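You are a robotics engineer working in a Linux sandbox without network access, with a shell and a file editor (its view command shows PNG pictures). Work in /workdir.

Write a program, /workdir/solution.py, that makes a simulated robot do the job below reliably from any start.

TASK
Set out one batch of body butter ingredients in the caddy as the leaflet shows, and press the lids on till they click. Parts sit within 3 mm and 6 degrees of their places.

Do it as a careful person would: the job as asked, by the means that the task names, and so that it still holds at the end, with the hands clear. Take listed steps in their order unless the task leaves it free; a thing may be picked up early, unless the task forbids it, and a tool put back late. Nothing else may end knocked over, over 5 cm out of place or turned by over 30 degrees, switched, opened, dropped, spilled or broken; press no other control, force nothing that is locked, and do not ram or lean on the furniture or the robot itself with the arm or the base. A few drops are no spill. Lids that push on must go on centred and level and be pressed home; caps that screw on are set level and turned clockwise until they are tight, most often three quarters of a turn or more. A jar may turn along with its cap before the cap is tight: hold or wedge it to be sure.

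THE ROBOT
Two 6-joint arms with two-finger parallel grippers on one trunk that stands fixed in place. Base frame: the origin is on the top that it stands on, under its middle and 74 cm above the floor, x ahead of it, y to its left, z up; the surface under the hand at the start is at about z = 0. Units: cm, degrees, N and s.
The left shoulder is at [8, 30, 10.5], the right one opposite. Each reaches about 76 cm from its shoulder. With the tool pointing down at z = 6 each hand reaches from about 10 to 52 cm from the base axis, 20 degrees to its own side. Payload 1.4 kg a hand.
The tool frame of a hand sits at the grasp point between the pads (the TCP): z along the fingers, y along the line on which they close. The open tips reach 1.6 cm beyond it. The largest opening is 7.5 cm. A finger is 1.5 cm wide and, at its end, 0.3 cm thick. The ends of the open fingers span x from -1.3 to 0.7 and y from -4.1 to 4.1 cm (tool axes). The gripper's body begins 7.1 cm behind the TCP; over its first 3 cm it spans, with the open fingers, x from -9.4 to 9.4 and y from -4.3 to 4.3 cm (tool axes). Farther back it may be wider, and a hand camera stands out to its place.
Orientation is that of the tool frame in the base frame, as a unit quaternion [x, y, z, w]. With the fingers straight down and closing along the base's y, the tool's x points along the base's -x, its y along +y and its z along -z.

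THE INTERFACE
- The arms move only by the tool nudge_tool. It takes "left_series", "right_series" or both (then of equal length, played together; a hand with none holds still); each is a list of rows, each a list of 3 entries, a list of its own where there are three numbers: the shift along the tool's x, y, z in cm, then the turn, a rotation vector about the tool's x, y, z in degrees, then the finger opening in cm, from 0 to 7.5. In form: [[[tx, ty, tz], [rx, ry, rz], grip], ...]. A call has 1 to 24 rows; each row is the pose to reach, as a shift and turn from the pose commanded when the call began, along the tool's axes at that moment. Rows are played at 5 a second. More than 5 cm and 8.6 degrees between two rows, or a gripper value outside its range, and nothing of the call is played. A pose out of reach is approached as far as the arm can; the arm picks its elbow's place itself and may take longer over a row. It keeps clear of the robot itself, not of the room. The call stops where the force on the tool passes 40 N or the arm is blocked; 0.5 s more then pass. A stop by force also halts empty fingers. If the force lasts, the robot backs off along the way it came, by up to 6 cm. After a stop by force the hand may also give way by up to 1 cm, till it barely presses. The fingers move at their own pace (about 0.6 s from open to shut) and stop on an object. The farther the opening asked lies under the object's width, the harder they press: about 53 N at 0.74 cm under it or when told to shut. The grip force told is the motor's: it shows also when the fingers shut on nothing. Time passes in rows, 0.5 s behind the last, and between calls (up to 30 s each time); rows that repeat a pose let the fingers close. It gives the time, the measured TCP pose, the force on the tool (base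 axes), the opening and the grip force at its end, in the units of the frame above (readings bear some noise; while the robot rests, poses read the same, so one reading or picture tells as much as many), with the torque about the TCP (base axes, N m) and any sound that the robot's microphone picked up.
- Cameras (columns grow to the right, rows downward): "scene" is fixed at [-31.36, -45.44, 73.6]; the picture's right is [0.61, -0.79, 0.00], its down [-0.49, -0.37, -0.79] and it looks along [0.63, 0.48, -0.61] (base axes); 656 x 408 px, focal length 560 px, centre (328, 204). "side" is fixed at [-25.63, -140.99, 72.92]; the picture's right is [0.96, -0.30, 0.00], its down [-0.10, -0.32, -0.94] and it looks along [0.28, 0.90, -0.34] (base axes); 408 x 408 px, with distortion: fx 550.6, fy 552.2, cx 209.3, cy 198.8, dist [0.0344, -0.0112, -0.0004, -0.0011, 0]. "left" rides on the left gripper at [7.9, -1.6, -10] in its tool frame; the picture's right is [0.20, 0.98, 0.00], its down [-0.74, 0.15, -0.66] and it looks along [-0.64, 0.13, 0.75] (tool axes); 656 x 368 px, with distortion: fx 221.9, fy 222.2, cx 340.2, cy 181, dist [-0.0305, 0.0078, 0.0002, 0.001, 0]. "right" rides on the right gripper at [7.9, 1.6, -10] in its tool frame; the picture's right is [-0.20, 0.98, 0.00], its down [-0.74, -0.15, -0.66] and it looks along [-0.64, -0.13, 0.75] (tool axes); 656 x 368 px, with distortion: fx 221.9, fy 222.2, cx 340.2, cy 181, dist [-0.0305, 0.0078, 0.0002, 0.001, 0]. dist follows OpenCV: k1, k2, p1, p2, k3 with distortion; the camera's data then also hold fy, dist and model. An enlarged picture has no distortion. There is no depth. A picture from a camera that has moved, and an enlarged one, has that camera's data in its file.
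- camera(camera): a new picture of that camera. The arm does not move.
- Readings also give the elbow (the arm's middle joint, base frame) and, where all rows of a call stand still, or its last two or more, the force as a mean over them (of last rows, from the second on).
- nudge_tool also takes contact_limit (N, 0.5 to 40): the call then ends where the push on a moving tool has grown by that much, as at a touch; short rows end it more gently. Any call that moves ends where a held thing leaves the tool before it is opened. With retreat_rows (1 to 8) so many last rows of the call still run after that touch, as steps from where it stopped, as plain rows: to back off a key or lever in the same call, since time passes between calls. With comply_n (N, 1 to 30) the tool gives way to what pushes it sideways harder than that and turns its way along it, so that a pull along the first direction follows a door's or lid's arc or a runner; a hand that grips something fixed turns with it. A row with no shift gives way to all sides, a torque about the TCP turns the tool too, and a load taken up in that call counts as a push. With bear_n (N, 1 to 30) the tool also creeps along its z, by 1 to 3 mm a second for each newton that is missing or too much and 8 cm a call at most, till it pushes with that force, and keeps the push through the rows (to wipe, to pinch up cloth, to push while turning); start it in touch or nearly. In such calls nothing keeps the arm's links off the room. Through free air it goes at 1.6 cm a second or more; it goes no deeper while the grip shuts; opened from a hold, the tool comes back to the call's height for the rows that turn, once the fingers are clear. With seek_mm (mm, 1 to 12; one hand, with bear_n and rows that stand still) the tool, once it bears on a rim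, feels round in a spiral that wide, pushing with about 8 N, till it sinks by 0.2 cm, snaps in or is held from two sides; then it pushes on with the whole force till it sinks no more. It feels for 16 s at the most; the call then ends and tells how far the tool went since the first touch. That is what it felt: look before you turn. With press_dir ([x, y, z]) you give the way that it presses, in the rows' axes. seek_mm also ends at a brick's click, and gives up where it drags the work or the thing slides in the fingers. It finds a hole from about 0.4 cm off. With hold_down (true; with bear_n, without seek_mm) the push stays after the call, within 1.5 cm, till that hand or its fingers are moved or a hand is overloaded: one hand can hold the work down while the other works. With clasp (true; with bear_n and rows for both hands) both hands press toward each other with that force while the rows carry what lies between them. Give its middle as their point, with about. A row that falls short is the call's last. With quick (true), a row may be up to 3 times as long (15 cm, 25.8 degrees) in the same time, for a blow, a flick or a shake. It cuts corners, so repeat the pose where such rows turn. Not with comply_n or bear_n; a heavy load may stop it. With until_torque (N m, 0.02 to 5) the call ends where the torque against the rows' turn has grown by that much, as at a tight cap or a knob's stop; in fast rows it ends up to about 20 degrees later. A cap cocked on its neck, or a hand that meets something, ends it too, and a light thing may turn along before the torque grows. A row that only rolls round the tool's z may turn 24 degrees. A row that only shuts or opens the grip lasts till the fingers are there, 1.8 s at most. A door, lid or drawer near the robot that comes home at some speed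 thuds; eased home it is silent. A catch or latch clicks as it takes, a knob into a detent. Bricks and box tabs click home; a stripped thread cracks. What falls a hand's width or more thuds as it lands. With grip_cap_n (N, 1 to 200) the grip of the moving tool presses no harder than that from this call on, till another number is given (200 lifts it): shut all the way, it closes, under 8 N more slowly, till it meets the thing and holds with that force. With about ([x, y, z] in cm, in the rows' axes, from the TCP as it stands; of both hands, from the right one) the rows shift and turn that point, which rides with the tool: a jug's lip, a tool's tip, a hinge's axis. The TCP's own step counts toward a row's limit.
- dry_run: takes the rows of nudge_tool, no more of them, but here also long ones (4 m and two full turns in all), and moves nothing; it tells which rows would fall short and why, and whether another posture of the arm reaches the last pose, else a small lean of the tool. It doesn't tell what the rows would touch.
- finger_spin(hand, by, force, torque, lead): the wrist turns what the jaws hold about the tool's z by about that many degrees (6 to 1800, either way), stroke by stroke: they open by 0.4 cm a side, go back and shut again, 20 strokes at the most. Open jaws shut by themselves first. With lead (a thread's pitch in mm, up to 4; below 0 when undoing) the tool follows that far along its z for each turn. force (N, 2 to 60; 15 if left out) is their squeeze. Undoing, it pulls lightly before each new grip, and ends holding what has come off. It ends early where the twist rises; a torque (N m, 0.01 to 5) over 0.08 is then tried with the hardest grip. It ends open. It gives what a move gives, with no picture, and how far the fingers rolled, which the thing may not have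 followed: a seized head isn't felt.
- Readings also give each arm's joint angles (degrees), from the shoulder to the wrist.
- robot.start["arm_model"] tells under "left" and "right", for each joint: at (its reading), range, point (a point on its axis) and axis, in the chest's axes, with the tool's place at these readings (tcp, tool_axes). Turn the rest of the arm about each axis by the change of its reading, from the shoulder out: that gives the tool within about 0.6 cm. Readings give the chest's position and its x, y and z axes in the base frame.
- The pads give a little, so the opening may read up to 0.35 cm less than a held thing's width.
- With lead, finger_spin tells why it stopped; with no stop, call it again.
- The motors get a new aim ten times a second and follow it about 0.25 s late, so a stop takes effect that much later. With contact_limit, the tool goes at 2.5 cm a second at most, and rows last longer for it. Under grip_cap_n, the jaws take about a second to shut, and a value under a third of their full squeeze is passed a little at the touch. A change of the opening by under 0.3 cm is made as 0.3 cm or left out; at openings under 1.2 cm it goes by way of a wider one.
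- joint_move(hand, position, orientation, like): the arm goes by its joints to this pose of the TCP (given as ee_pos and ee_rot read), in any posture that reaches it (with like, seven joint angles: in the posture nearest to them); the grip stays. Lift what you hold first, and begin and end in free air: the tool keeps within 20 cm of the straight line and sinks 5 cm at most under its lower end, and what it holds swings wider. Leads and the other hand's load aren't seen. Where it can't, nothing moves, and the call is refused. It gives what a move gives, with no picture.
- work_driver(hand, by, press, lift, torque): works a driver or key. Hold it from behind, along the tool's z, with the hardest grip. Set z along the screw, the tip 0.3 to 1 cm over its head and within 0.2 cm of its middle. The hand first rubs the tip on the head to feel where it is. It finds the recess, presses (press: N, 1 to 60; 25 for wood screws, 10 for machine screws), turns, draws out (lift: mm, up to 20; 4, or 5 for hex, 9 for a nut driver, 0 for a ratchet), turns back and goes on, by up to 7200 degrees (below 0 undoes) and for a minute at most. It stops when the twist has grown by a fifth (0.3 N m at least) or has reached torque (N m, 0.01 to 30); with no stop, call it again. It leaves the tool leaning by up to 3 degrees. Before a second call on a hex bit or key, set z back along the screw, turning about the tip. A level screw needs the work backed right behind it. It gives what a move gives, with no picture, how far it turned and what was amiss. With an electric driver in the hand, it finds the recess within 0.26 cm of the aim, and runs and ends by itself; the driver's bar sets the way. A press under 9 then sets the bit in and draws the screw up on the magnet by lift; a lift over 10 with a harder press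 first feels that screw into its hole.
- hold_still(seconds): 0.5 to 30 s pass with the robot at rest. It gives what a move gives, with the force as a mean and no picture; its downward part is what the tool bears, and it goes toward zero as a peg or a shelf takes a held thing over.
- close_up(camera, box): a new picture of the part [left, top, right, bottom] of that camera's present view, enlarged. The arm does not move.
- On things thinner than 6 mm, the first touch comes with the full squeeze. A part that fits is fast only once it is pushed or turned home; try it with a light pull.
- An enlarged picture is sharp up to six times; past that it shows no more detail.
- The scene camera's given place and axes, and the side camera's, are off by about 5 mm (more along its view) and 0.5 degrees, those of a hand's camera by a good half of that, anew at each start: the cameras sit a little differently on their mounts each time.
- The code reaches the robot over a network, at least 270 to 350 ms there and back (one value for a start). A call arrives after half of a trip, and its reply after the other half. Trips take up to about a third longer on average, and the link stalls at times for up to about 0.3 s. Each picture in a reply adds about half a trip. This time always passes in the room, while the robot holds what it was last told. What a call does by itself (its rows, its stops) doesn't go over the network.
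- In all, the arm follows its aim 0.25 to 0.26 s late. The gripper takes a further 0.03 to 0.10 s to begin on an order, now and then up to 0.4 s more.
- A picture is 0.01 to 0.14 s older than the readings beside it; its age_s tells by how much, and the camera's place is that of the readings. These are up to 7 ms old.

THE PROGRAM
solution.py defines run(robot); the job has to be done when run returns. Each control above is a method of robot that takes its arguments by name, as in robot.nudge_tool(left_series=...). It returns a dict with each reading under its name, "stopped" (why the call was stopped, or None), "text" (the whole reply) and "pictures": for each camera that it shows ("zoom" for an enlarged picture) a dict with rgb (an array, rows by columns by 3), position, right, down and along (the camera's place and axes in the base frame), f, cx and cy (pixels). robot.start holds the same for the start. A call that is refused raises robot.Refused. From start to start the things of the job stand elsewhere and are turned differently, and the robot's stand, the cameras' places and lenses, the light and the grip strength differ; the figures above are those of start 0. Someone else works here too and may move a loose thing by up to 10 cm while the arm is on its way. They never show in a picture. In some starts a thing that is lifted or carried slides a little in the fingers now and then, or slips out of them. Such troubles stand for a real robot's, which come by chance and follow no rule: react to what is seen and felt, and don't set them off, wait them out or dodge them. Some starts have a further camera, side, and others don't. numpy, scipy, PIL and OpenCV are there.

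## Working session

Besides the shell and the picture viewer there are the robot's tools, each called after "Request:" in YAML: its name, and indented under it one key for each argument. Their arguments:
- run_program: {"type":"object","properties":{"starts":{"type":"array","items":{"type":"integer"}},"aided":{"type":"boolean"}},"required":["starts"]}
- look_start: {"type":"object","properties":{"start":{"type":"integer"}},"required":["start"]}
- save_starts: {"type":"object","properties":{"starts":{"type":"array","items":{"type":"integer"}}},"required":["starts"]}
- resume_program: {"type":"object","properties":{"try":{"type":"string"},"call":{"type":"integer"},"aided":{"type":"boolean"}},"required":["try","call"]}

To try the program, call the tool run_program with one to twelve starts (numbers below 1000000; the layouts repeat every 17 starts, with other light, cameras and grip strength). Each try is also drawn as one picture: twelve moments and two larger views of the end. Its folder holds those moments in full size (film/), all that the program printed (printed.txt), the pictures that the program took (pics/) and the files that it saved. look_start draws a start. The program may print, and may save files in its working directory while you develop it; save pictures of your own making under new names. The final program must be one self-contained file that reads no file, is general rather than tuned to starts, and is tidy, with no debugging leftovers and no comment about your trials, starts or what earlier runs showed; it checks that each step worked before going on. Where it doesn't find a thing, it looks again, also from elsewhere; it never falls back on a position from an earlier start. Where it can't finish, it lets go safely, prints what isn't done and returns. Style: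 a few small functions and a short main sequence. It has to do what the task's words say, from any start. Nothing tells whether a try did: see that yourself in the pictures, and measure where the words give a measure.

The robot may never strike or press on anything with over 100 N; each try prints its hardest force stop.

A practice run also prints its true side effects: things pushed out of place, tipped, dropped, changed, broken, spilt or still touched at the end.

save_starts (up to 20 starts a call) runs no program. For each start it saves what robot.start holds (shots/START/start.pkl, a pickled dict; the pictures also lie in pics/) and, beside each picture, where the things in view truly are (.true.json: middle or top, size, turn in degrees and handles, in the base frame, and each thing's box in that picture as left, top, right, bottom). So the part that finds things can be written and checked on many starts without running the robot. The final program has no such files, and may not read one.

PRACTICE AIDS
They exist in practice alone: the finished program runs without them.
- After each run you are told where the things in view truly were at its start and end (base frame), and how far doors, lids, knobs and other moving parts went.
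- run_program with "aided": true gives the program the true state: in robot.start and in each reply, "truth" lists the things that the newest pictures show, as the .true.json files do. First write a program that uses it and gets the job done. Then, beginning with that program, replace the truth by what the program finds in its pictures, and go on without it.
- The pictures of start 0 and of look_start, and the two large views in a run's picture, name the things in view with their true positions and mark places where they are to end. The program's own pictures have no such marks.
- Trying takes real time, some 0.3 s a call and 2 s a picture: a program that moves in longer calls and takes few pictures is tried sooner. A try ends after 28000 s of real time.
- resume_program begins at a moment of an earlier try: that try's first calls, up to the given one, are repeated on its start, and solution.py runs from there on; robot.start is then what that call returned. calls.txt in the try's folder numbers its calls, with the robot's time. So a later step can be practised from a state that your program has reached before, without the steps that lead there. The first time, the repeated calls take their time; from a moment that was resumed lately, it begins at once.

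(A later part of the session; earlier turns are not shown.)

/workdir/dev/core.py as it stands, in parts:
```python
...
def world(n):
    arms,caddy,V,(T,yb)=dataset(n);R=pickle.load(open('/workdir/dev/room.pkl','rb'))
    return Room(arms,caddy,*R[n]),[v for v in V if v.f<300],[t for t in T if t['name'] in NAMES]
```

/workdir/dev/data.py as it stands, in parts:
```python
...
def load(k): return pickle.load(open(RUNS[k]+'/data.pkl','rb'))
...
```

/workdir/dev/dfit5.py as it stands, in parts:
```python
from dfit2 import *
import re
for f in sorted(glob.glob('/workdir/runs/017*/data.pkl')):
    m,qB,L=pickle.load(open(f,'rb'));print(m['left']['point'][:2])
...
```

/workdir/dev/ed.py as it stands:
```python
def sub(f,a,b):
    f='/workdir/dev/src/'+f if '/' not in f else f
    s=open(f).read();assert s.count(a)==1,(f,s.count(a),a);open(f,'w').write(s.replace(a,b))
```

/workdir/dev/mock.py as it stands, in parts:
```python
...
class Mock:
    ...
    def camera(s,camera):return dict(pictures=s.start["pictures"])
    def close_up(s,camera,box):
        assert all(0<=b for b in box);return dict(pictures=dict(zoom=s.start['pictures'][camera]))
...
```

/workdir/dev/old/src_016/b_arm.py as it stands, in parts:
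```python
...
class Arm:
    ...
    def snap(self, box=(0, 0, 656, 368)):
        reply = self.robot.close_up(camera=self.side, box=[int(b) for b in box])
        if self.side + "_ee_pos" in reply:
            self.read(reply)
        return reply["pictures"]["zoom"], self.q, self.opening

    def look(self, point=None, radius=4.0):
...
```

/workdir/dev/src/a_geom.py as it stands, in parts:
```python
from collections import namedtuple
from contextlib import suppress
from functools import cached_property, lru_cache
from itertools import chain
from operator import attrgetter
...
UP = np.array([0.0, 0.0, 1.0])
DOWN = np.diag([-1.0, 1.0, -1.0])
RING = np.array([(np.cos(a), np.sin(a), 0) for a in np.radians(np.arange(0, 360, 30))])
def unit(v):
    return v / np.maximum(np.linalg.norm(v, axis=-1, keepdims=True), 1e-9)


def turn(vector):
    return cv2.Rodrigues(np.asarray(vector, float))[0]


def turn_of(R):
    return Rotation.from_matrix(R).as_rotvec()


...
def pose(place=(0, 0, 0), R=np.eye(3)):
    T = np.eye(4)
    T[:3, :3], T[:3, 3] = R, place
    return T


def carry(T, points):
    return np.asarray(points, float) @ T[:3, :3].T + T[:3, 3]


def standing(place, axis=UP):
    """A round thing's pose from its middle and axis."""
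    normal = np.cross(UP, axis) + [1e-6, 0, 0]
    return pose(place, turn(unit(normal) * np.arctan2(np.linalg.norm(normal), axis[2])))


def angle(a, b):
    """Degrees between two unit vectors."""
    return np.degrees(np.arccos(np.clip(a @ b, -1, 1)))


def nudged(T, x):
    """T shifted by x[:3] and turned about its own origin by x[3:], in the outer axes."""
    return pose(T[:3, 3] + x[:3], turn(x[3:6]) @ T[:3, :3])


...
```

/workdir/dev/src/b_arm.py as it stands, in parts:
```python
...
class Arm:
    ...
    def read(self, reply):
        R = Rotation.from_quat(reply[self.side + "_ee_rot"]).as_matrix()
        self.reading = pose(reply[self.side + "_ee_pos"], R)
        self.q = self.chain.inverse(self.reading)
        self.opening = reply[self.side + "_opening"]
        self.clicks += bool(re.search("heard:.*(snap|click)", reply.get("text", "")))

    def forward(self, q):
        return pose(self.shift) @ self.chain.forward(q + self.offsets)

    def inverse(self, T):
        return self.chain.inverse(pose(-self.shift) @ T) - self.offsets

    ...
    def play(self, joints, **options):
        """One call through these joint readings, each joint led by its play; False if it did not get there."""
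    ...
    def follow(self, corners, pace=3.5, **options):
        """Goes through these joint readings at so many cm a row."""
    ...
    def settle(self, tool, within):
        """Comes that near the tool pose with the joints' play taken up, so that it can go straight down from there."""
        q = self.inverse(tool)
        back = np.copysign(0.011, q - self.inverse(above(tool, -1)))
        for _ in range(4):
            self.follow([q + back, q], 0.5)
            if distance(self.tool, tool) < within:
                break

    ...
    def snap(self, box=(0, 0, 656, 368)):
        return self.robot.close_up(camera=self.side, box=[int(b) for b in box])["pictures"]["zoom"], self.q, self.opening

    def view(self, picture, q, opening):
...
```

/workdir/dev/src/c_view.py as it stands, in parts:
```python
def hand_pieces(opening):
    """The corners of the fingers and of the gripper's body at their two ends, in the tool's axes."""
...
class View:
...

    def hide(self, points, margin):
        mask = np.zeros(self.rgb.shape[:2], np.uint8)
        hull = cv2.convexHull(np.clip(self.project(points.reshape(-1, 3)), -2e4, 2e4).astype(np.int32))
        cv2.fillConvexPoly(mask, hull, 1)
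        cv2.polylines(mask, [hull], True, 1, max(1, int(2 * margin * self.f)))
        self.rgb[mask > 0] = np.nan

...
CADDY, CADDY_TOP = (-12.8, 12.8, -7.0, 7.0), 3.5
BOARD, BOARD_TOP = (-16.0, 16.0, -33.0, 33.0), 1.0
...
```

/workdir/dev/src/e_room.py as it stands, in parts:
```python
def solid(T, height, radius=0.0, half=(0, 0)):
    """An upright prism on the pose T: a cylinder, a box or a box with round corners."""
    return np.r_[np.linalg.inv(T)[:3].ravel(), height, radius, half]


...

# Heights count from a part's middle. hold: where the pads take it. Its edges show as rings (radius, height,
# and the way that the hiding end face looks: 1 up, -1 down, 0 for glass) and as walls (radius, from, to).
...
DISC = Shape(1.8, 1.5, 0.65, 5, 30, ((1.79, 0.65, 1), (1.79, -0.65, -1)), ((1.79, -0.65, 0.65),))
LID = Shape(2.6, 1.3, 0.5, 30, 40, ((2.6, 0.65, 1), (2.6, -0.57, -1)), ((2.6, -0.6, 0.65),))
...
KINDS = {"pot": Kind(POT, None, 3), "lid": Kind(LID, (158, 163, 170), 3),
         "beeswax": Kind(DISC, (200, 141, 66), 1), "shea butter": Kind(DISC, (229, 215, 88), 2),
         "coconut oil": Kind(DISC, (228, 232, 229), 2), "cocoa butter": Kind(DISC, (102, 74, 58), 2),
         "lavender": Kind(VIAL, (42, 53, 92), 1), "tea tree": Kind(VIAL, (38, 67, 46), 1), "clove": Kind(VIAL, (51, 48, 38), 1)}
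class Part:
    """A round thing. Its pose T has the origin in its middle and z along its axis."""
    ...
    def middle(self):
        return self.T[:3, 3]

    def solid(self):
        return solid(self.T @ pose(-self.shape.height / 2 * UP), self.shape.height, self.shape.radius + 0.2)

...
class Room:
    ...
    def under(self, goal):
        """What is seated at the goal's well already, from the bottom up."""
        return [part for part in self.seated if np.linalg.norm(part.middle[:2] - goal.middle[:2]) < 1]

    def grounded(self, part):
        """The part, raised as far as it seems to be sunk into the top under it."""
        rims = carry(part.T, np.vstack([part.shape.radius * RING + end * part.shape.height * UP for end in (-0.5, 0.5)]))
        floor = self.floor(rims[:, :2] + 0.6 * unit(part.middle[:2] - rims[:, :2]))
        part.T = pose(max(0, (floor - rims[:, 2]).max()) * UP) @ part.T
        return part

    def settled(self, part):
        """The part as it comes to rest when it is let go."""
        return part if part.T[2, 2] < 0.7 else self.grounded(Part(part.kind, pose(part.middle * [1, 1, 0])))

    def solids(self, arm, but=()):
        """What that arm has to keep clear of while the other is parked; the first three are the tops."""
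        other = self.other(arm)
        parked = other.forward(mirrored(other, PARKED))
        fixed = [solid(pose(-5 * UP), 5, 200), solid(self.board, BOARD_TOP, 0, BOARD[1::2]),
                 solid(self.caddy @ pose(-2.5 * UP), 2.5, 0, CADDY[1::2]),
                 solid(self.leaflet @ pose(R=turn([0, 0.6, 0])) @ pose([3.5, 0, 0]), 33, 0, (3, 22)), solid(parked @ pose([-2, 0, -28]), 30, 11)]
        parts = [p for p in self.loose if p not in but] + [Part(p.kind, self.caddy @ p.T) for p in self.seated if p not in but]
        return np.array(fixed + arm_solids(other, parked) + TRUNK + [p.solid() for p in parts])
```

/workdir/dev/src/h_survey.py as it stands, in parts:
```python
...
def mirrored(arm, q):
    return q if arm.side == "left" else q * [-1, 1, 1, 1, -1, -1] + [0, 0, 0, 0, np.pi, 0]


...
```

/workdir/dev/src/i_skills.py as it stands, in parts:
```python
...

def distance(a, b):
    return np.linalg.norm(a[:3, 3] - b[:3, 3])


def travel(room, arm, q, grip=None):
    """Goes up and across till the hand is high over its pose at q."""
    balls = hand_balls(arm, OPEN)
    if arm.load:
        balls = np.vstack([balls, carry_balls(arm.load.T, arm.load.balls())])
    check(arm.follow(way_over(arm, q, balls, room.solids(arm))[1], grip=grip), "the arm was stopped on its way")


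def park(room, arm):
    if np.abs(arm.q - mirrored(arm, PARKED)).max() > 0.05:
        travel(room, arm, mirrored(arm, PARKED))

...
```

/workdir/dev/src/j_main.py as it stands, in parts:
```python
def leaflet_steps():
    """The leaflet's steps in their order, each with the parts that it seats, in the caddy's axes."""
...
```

```bash
cd /workdir/dev; python - <<'E'
from ed import sub
sub('b_arm.py','''        for _ in range(4):
            self.follow([q + back, q], 0.5)
''','''        self.follow([q + back], 1)
        for _ in range(4):
            self.play([q + share * back for share in (1, 1, 0.5, 0, 0)])
''')
sub('b_arm.py','''        return self.robot.close_up(camera=self.side, box=[int(b) for b in box])["pictures"]["zoom"], self.q, self.opening
''','''        reply = self.robot.close_up(camera=self.side, box=[int(b) for b in box])
        if self.side + "_ee_pos" in reply:
            self.read(reply)
        return reply["pictures"]["zoom"], self.q, self.opening
''')
sub('a_geom.py','from collections import namedtuple','import re\nfrom collections import namedtuple')
sub('a_geom.py','from itertools import chain','from itertools import chain, product')
sub('a_geom.py','''def nudged(T, x):''','''def distance(a, b):
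    return np.linalg.norm(a[:3, 3] - b[:3, 3])


def twist(a, b):
    """Radians between two poses."""
    return np.linalg.norm(turn_of(a[:3, :3].T @ b[:3, :3]))


def above(tool, rise):
    """The tool so far out in the direction nearest to straight up that runs along the pads."""
    return pose(rise * unit(UP - tool[2, 1] * tool[:3, 1])) @ tool


def nudged(T, x):''')
sub('c_view.py','def hide(self, points, margin):','def hide(self, points):')
sub('c_view.py','max(1, int(2 * margin * self.f))','int(0.024 * self.f)')
s=open('src/e_room.py').read()
a,b=s.index('def solid('),s.index('# Heights count')
s='''def solid(T, height, radius=0.0, half=(0, 0), margin=0.0):
    """An upright cylinder or box on the pose T, grown all round by the margin."""
    return np.r_[np.linalg.inv(T)[:3].ravel(), height, radius, half, margin]


def clearance(solids, balls):
    """The least gap between any of the solids and any of the balls (x, y, z, radius)."""
    frames, sizes = solids[:, :12].reshape(-1, 3, 4), solids[:, 12:, None]
    local = frames[:, :, :3] @ balls[:, :3].T + frames[:, :, 3:]
    side = np.linalg.norm(np.maximum(np.abs(local[:, :2]) - sizes[:, 2:4], 0), axis=1) - sizes[:, 1]
    up = np.maximum(-local[:, 2], local[:, 2] - sizes[:, 0])
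    return (np.hypot(np.maximum(side, 0), np.maximum(up, 0)) - sizes[:, 4] - balls[:, 3]).min()


def carry_balls(T, balls):
    return np.c_[carry(T, balls[:, :3]), balls[:, 3]]


def hand_balls(arm, opening):
    """Balls that cover the hand with a margin, in the tool's axes."""
    balls = [(*(a + share * (b - a)), 0.2 + 0.3 * share) for finger in hand_pieces(opening)[:2] for a, b in zip(*finger)
             for share in (0, 0.1, 0.2, 0.35, 0.5, 0.75, 1)]
    balls += [(x, y, -7.4, 1.9) for x in (-8, -4.4, -0.8) for y in (-3.2, 0, 3.2)]
    balls += [(-4.4, 0, z, 3.8) for z in (-11, -14, -17)]
    lens = arm.camera[:3, 3]
    return np.array(balls + [(2, lens[1] / 3, -10.5, 1.7), (5, lens[1] * 2 / 3, -11, 1.7), (*(lens + [0.3, 0, -0.8]), 2.3)])


def guard_balls(arm, opening):
    """The hand as coarsely as the robot takes it when it keeps clear of itself."""
    h, y = opening / 2, arm.camera[1, 3]
    half = np.array([(0.1, h + 1.3, 1.1, 1), (0.3, h + 1.4, -2.6, 1.2), (-3.9, h + 2.2, -1.9, 0.7), (-0.5, 5, -6, 2.3), (-7.2, 4.2, -7, 3.2)])
    return np.vstack([half, half * [1, -1, 1, 1], (8.8, 1.25 * y, -11.2, 1.9), (5.3, y / 2, -11.6, 1.6), (-6.4, 0, -13, 3.9)])


def wrist_balls(arm, q, tool):
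    """Balls that cover the wrist's motors."""
    wrist = pose(carry(tool, arm.chain.cross), turn(q[0] * UP) @ turn([0, q[1:4].sum() - np.pi, 0]))
    return carry_balls(wrist, np.array([(6.5, 0, 0.3, 4.5), (5, 0, 5, 4.0), (0, 0, 7.4, 5.0)]))


def arm_solids(arm, q):
    """An arm's foot, shoulder and upper arm, with the margin that the robot keeps."""
    shoulder = pose(arm.chain.base, turn(q[0] * UP)) @ pose([arm.chain.links[0], 0, 0], turn([0, q[1], 0]))
    return [solid(pose([*arm.chain.base[:2], 4.4]), 0, 0, (1.3, 8), 2.6), solid(shoulder @ pose([-0.6, 0, 0.6]), 0, margin=5.15),
            solid(shoulder @ pose([0.6, 0, 2]), 24, 0, (0.65, 1.4), 2.1)]


TRUNK = [solid(pose(), 3.2, margin=4.7), solid(pose(), 8.4, margin=3), solid(pose([0, 0, 8], turn([0, -0.33, 0])), 60, margin=2)]

'''+s[b:]
open('src/e_room.py','w').write(s)
sub('e_room.py','''    def solid(self):''','''    def rims(self):
        return carry(self.T, np.vstack([self.shape.radius * RING + end * self.shape.height * UP for end in (-0.5, 0.5)]))

    def moved(self, T):
        return Part(self.kind, T @ self.T, self.score)

    def solid(self):''')
sub('e_room.py','''        rims = carry(part.T, np.vstack([part.shape.radius * RING + end * part.shape.height * UP for end in (-0.5, 0.5)]))
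        floor = self.floor(rims[:, :2] + 0.6 * unit(part.middle[:2] - rims[:, :2]))
        part.T = pose(max(0, (floor - rims[:, 2]).max()) * UP) @ part.T
        return part
''','''        rims = part.rims()
        floor = np.minimum(BOARD_TOP, self.floor(rims[:, :2] + 0.6 * unit(part.middle[:2] - rims[:, :2])))
        return part.moved(pose(max(0, (floor - rims[:, 2]).max()) * UP))
''')
s=open('src/e_room.py').read()
s=s[:s.index('    def solids(self, arm, but=()):')]+'''    def tops(self):
        return np.array([solid(pose(-5 * UP), 5, 200), solid(self.board, BOARD_TOP, 0, BOARD[1::2]),
                         solid(self.caddy @ pose(-2.5 * UP), 2.5, 0, CADDY[1::2])])

    def things(self, but=()):
        """The leaflet and the parts, as solids."""
        parts = [part for part in self.loose if part not in but] + [part.moved(self.caddy) for part in self.seated if part not in but]
        leaflet = solid(self.leaflet @ pose(R=turn([0, 0.6, 0])) @ pose([3.5, 0, 0]), 33, 0, (3, 22))
        return np.array([leaflet] + [part.solid() for part in parts])


class Space:
    """The room that one hand has, with the fingers so wide and some parts left out, while the other arm is parked."""

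    def __init__(self, room, arm, opening, but=(), load=None):
        other = room.other(arm)
        parked = mirrored(other, PARKED)
        self.arm, self.balls, self.guard = arm, hand_balls(arm, opening), guard_balls(arm, opening)
        if load:
            self.balls = np.vstack([self.balls, carry_balls(load.T, load.balls())])
        self.tops, self.things = room.tops(), room.things(but)
        self.body = np.array([*TRUNK, *arm_solids(other, parked), solid(other.forward(parked) @ pose([-2, 0, -28]), 30, 11)])

    def own_gap(self, q):
        """How far the hand is from the rest of the robot."""
        tool = self.arm.chain.forward(q)
        hand = carry_balls(tool, self.guard)
        return min(clearance(np.array(arm_solids(self.arm, q)), hand), clearance(self.body, np.vstack([hand, wrist_balls(self.arm, q, tool)])))

    def gap(self, q):
        """How far the hand is from the robot and the things."""
        tool = self.arm.forward(q)
        return min(self.own_gap(q), clearance(self.things, np.vstack([carry_balls(tool, self.balls), wrist_balls(self.arm, q, tool)])))

    def headroom(self, tool):
        """How far the hand is from the bench, the board and the caddy."""
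        return clearance(self.tops, carry_balls(tool, self.balls))

    def lowest(self, q):
        return (carry(self.arm.forward(q), self.balls[:, :3])[:, 2] - self.balls[:, 3]).min()
'''
open('src/e_room.py','w').write(s)
E
cat > src/g_plan.py <<'E'
RISE = 4.0  # the straight way down to a grasp or a seat
TRAVEL = 10.0  # the height that the hand and its load keep on their way
LEANS = range(-90, 91, 10)
READY = np.radians([0, -15, 105, 76, 90, 0])
RIM = 2.5  # of a seated pot, over the caddy's top
Stance = namedtuple("Stance", "cost tool")
Plan = namedtuple("Plan", "cost arm lean part goal spot")
NO_STANCE, NO_PLAN = Stance(np.inf, None), Plan(np.inf, *[None] * 5)
cost_of = attrgetter("cost")


def slack(arm, T):
    """Degrees that the joints have left at the tool pose T; below zero where it is out of reach."""
    q = np.array([arm.inverse(T), arm.chain.inverse(T)])
    stretch = (q[:, 2].min() + arm.chain.crook) / 2 - 0.1
    return np.degrees(min(stretch, np.min(q - arm.chain.limits[0]), np.min(arm.chain.limits[1] - q)))


def held_at(height, lean):
    """A part's pose in the tool's axes when the pads are at that height on it and lean by so many degrees to its axis."""
    R = turn([0, -np.radians(lean), 0]) @ DOWN
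    return np.linalg.inv(pose(height * UP - 0.9 * R[:, 2], R))


def stance(space, held, T, like=None):
    """The best tool pose that has the held part at T, of all turns about its axis; like is an earlier choice to keep to."""
    arm, best, ease = space.arm, NO_STANCE, 0 if like is None else 0.3
    for yaw in np.radians(np.arange(0, 360, 10)):
        tool = T @ pose(R=turn(yaw * UP)) @ np.linalg.inv(held)
        spare = -1 if tool[2, 2] > -0.45 or slack(arm, tool) < 1 else min(slack(arm, tool), slack(arm, above(tool, RISE)))
        if spare < 2 - 3 * ease:
            continue
        q = arm.inverse(tool)
        cost = 6 / spare + q[5] ** 2 * 0.3 + (q[4] - np.pi / 2) ** 2 + 6 * tool[2, 1] ** 2 + 2 * (1 + tool[2, 2])
        cost += 0 if like is None else 6 * twist(tool, like)
        if cost > best.cost or space.headroom(tool) < -0.15:
            continue
        gap = ease + min(space.gap(arm.inverse(above(tool, rise))) for rise in (0, RISE / 2, RISE))
        if gap > 0 and cost + 0.5 / (gap + 0.15) < best.cost:
            best = Stance(cost + 0.5 / (gap + 0.15), tool)
    return best


def mouth(goal):
    """How far above its seat a part is when its foot enters the well or meets the pot's rim."""
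    return goal.shape.height / 2 + RIM * (goal.shape in (DISC, LID)) - goal.middle[2]


def drop(goal):
    """How far above its seat a part is let go."""
    return max(0, mouth(goal) - 0.55) if goal.shape is DISC else 0


def take_stance(room, arm, lean, part, like=None):
    return stance(Space(room, arm, 2 * part.shape.radius + 1.6, [part]), held_at(part.shape.hold, lean), part.T, like)


def seat_stance(room, arm, held, goal, leaving=None, like=None):
    space = Space(room, arm, 2 * goal.shape.radius + 1.0, [leaving, *room.under(goal)])
    return stance(space, held, room.caddy @ pose(drop(goal) * UP) @ goal.T, like)


def spot_stance(room, arm, held, spot, leaving=None):
    return stance(Space(room, arm, 2 * spot.shape.radius + 1.0, [leaving]), held, pose(0.4 * UP) @ spot.T)


def press_stance(room, goal):
    """The arm and the tool pose that have the shut fingertips most upright on the middle of the part."""
    ways = [(arm, lean, stance(Space(room, arm, 0, room.under(goal)), held_at(goal.shape.height / 2 + 0.7, lean), room.caddy @ goal.T))
            for arm in room.arms for lean in range(0, 35, 5)]
    arm, _, best = min(ways, key=lambda way: way[2].cost + way[1] / 10)
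    return arm, best.tool


def grips(room, part):
    """The ways to take the part, best first; those that have failed before cost more."""
    found, failed = [], [old for old in room.failures if distance(old.part.T, part.T) < 2]
    for arm in (arm for arm in room.arms if np.linalg.norm(part.middle - arm.chain.base) < 66):
        for lean in LEANS:
            cost = take_stance(room, arm, lean, part).cost + 20 * max(0, 0.35 - part.score)
            found.append(Plan(cost + sum(2 + 2 * (old.arm is arm and old.lean == lean) for old in failed), arm, lean, part, None, None))
    return sorted((grip for grip in found if grip.cost < np.inf), key=cost_of)


def direct_plan(room, ways, goal):
    """The best of the ways to take a part that brings it to the goal in that one grip."""
    best = NO_PLAN
    for grip in ways:
        if grip.part.kind == goal.kind and abs(grip.lean) <= goal.shape.lean and grip.cost + 0.5 < best.cost:
            cost = grip.cost + seat_stance(room, grip.arm, held_at(goal.shape.hold, grip.lean), goal, grip.part).cost
            best = min(best, grip._replace(cost=cost, goal=goal), key=cost_of)
    return best


def free_spots(room, part):
    """Poses on the board, roomy and near ones first, in which the part can be let go: upright, or tipped as it is."""
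    places = carry(room.board, [(u, v, BOARD_TOP) for u in range(-10, 11, 5) for v in range(-27, 28, 6)])
    others = np.vstack([room.tops()[2:], room.things([part])])
    gaps = np.array([clearance(others, np.array([(x, y, 2.5, part.shape.radius)])) for x, y, _ in places])
    tilt = np.arccos(part.T[2, 2])
    axes = [UP] + [turn(heading * UP) @ turn([0, tilt, 0]) @ UP for heading in np.radians(np.arange(0, 360, 45)) if tilt > 0.15]
    for k in np.argsort(np.linalg.norm(places - part.middle, axis=1) / 10 - np.minimum(gaps, 6)):
        for axis in axes if gaps[k] > 2.5 else []:
            yield room.grounded(Part(part.kind, standing(places[k], axis)))


def relay_plan(room, ways, goal):
    """The best way to bring a part to a free spot from which a new grip takes it to the goal."""
    def by_way_of(grip, spot):
        return grip._replace(cost=grip.cost + spot_stance(room, grip.arm, held_at(spot.shape.hold, grip.lean), spot, grip.part).cost, spot=spot)

    found = []
    for spot in free_spots(room, ways[0].part):
        plan = min((by_way_of(grip, spot) for grip in ways[:6]), key=cost_of)
        if plan.cost < np.inf:
            found.append(plan._replace(cost=plan.cost + direct_plan(room, grips(room, room.settled(spot)), goal).cost))
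        if sum(plan.cost < np.inf for plan in found) >= 8:
            break
    return min(found, key=cost_of, default=NO_PLAN)


def next_plan(room, goals):
    """Shares the loose parts out among the goals, and gives the easiest of these moves."""
    ways = [grips(room, part) for part in room.loose if any(part.kind == goal.kind for goal in goals)]
    pairs = [[(direct_plan(room, way, goal), way, goal) for way in ways if way] for goal in goals]
    costs = np.array([[min(plan.cost, 12 + way[0].cost + 99 * (way[0].part.kind != goal.kind)) for plan, way, goal in row] for row in pairs])
    for row, column in sorted(zip(*linear_sum_assignment(costs)), key=lambda at: costs[at]):
        plan, way, goal = pairs[row][column]
        if plan.cost > costs[row, column] < 99:
            plan = min(plan, relay_plan(room, way, goal), key=cost_of)
        if plan.cost < np.inf:
            return plan
    return NO_PLAN


def lifted(space, q, height):
    """Joints that have the hand at that height: further out where the arm is in its own way, leaning where its reach asks."""
    arm, outward = space.arm, np.array([np.cos(q[0]), np.sin(q[0]), 0])
    rise, room_needed = max(0, height - space.lowest(q)), min(1, space.own_gap(q))
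    for out, lean in product((0, 3, 6, 9), np.radians(np.arange(0, 60, 3))):
        T = nudged(arm.forward(q), np.r_[rise * UP + out * outward, lean * np.cross(outward, UP)])
        if slack(arm, T) > 1 and all(space.own_gap(step) > room_needed - 0.01 for step in np.linspace(arm.inverse(T), q, 4)[:3]):
            return arm.inverse(T)
    return np.clip(q - [0, rise / 45, 0, 0, 0, 0], *arm.chain.limits)


def way_over(space, q):
    """The least gap and the corners of the roomiest way up and across till the tool is over its pose at q."""
    best = (-np.inf, None)
    for extra in (0, 3, 7):
        first, last = (lifted(space, end, TRAVEL + extra) for end in (space.arm.q, q))
        drawn_in = np.r_[(first[0] + last[0]) / 2, READY[1:]]
        for corners in ([first, last], [first, drawn_in, last]):
            gap = min(space.gap(step) for a, b in zip(corners, corners[1:]) for step in np.linspace(a, b, 12))
            if gap > best[0] + 0.2:
                best = gap, corners
            if best[0] > 0.95:
                return best
    return best
E
cat > t3.py <<'E'
from core import *
K=pickle.load(open('/workdir/dev/k1.pkl','rb'))
def pworld(n):
    room,V,T=world(n);room.loose=[]
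    for s,k,P in K[n]:
        if s>(.235 if sum(p.kind==k for p in room.loose)<KINDS[k].stock else .35):room.loose.append(room.grounded(Part(k,P,s)))
    for A in room.arms:A.q=mirrored(A,PARKED)
    return room
if __name__=='__main__':
  for n in map(int,sys.argv[1:]):
    room=pworld(n);t=time.time();o=[]
    for step in leaflet_steps():
      while goals:=[g for g in step if g not in room.seated]:
        p=next_plan(room,goals)
        if p.arm is None:o.append('NONE '+goals[0].kind);break
        A=p.arm;sh=p.part.shape;h=held_at(sh.hold,p.lean);a=take_stance(room,A,p.lean,p.part).tool
        b=(seat_stance(room,A,h,p.goal,p.part) if p.goal else spot_stance(room,A,h,p.spot,p.part)).tool
        room.other(A).q=mirrored(room.other(A),PARKED)
        gaps=[]
        for tool,S in((a,Space(room,A,2*sh.radius+1.6,[p.part])),(b,Space(room,A,2*sh.radius,[p.part],Part(p.part.kind,h)))):
            q=A.inverse(tool@pose([0,0,-8]));g1,c=way_over(S,q)
            e1=min(S.gap(x) for x in np.linspace(A.q,c[0],5));A.q=c[-1]
            q=A.inverse(above(tool,RISE));g2,c=way_over(S,q)
            e2=min(S.gap(x) for x in np.linspace(c[-1],q,5));gaps+=[e1,g1,g2,e2];A.q=q
        room.loose.remove(p.part);x=''
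        if p.goal and sh is LID:
            B,T=press_stance(room,p.goal);x=f'/{B.side[0]}{angle(-T[:3,2],UP):.0f}'
        if p.goal:room.seated.append(p.goal)
        else:room.loose.append(room.settled(p.spot))
        o.append(f'{p.part.kind[:3]}:{A.side[0]}{p.lean}:{p.cost:.0f}'+x+(f'>{p.spot.middle.round()}{p.spot.T[:3,2].round(1)}' if p.spot else '')+(f'{np.round(gaps,1)}' if min(gaps)<.3 else ''))
    print(n,'%.0fs'%(time.time()-t),' '.join(o),flush=True)
E
python -c "
import pickle;print(list(pickle.load(open('k1.pkl','rb'))))"
```

```text
[0, 1, 2, 3, 4, 5, 6, 7, 8, 9, 10, 11, 12, 13, 14, 15, 16]
```

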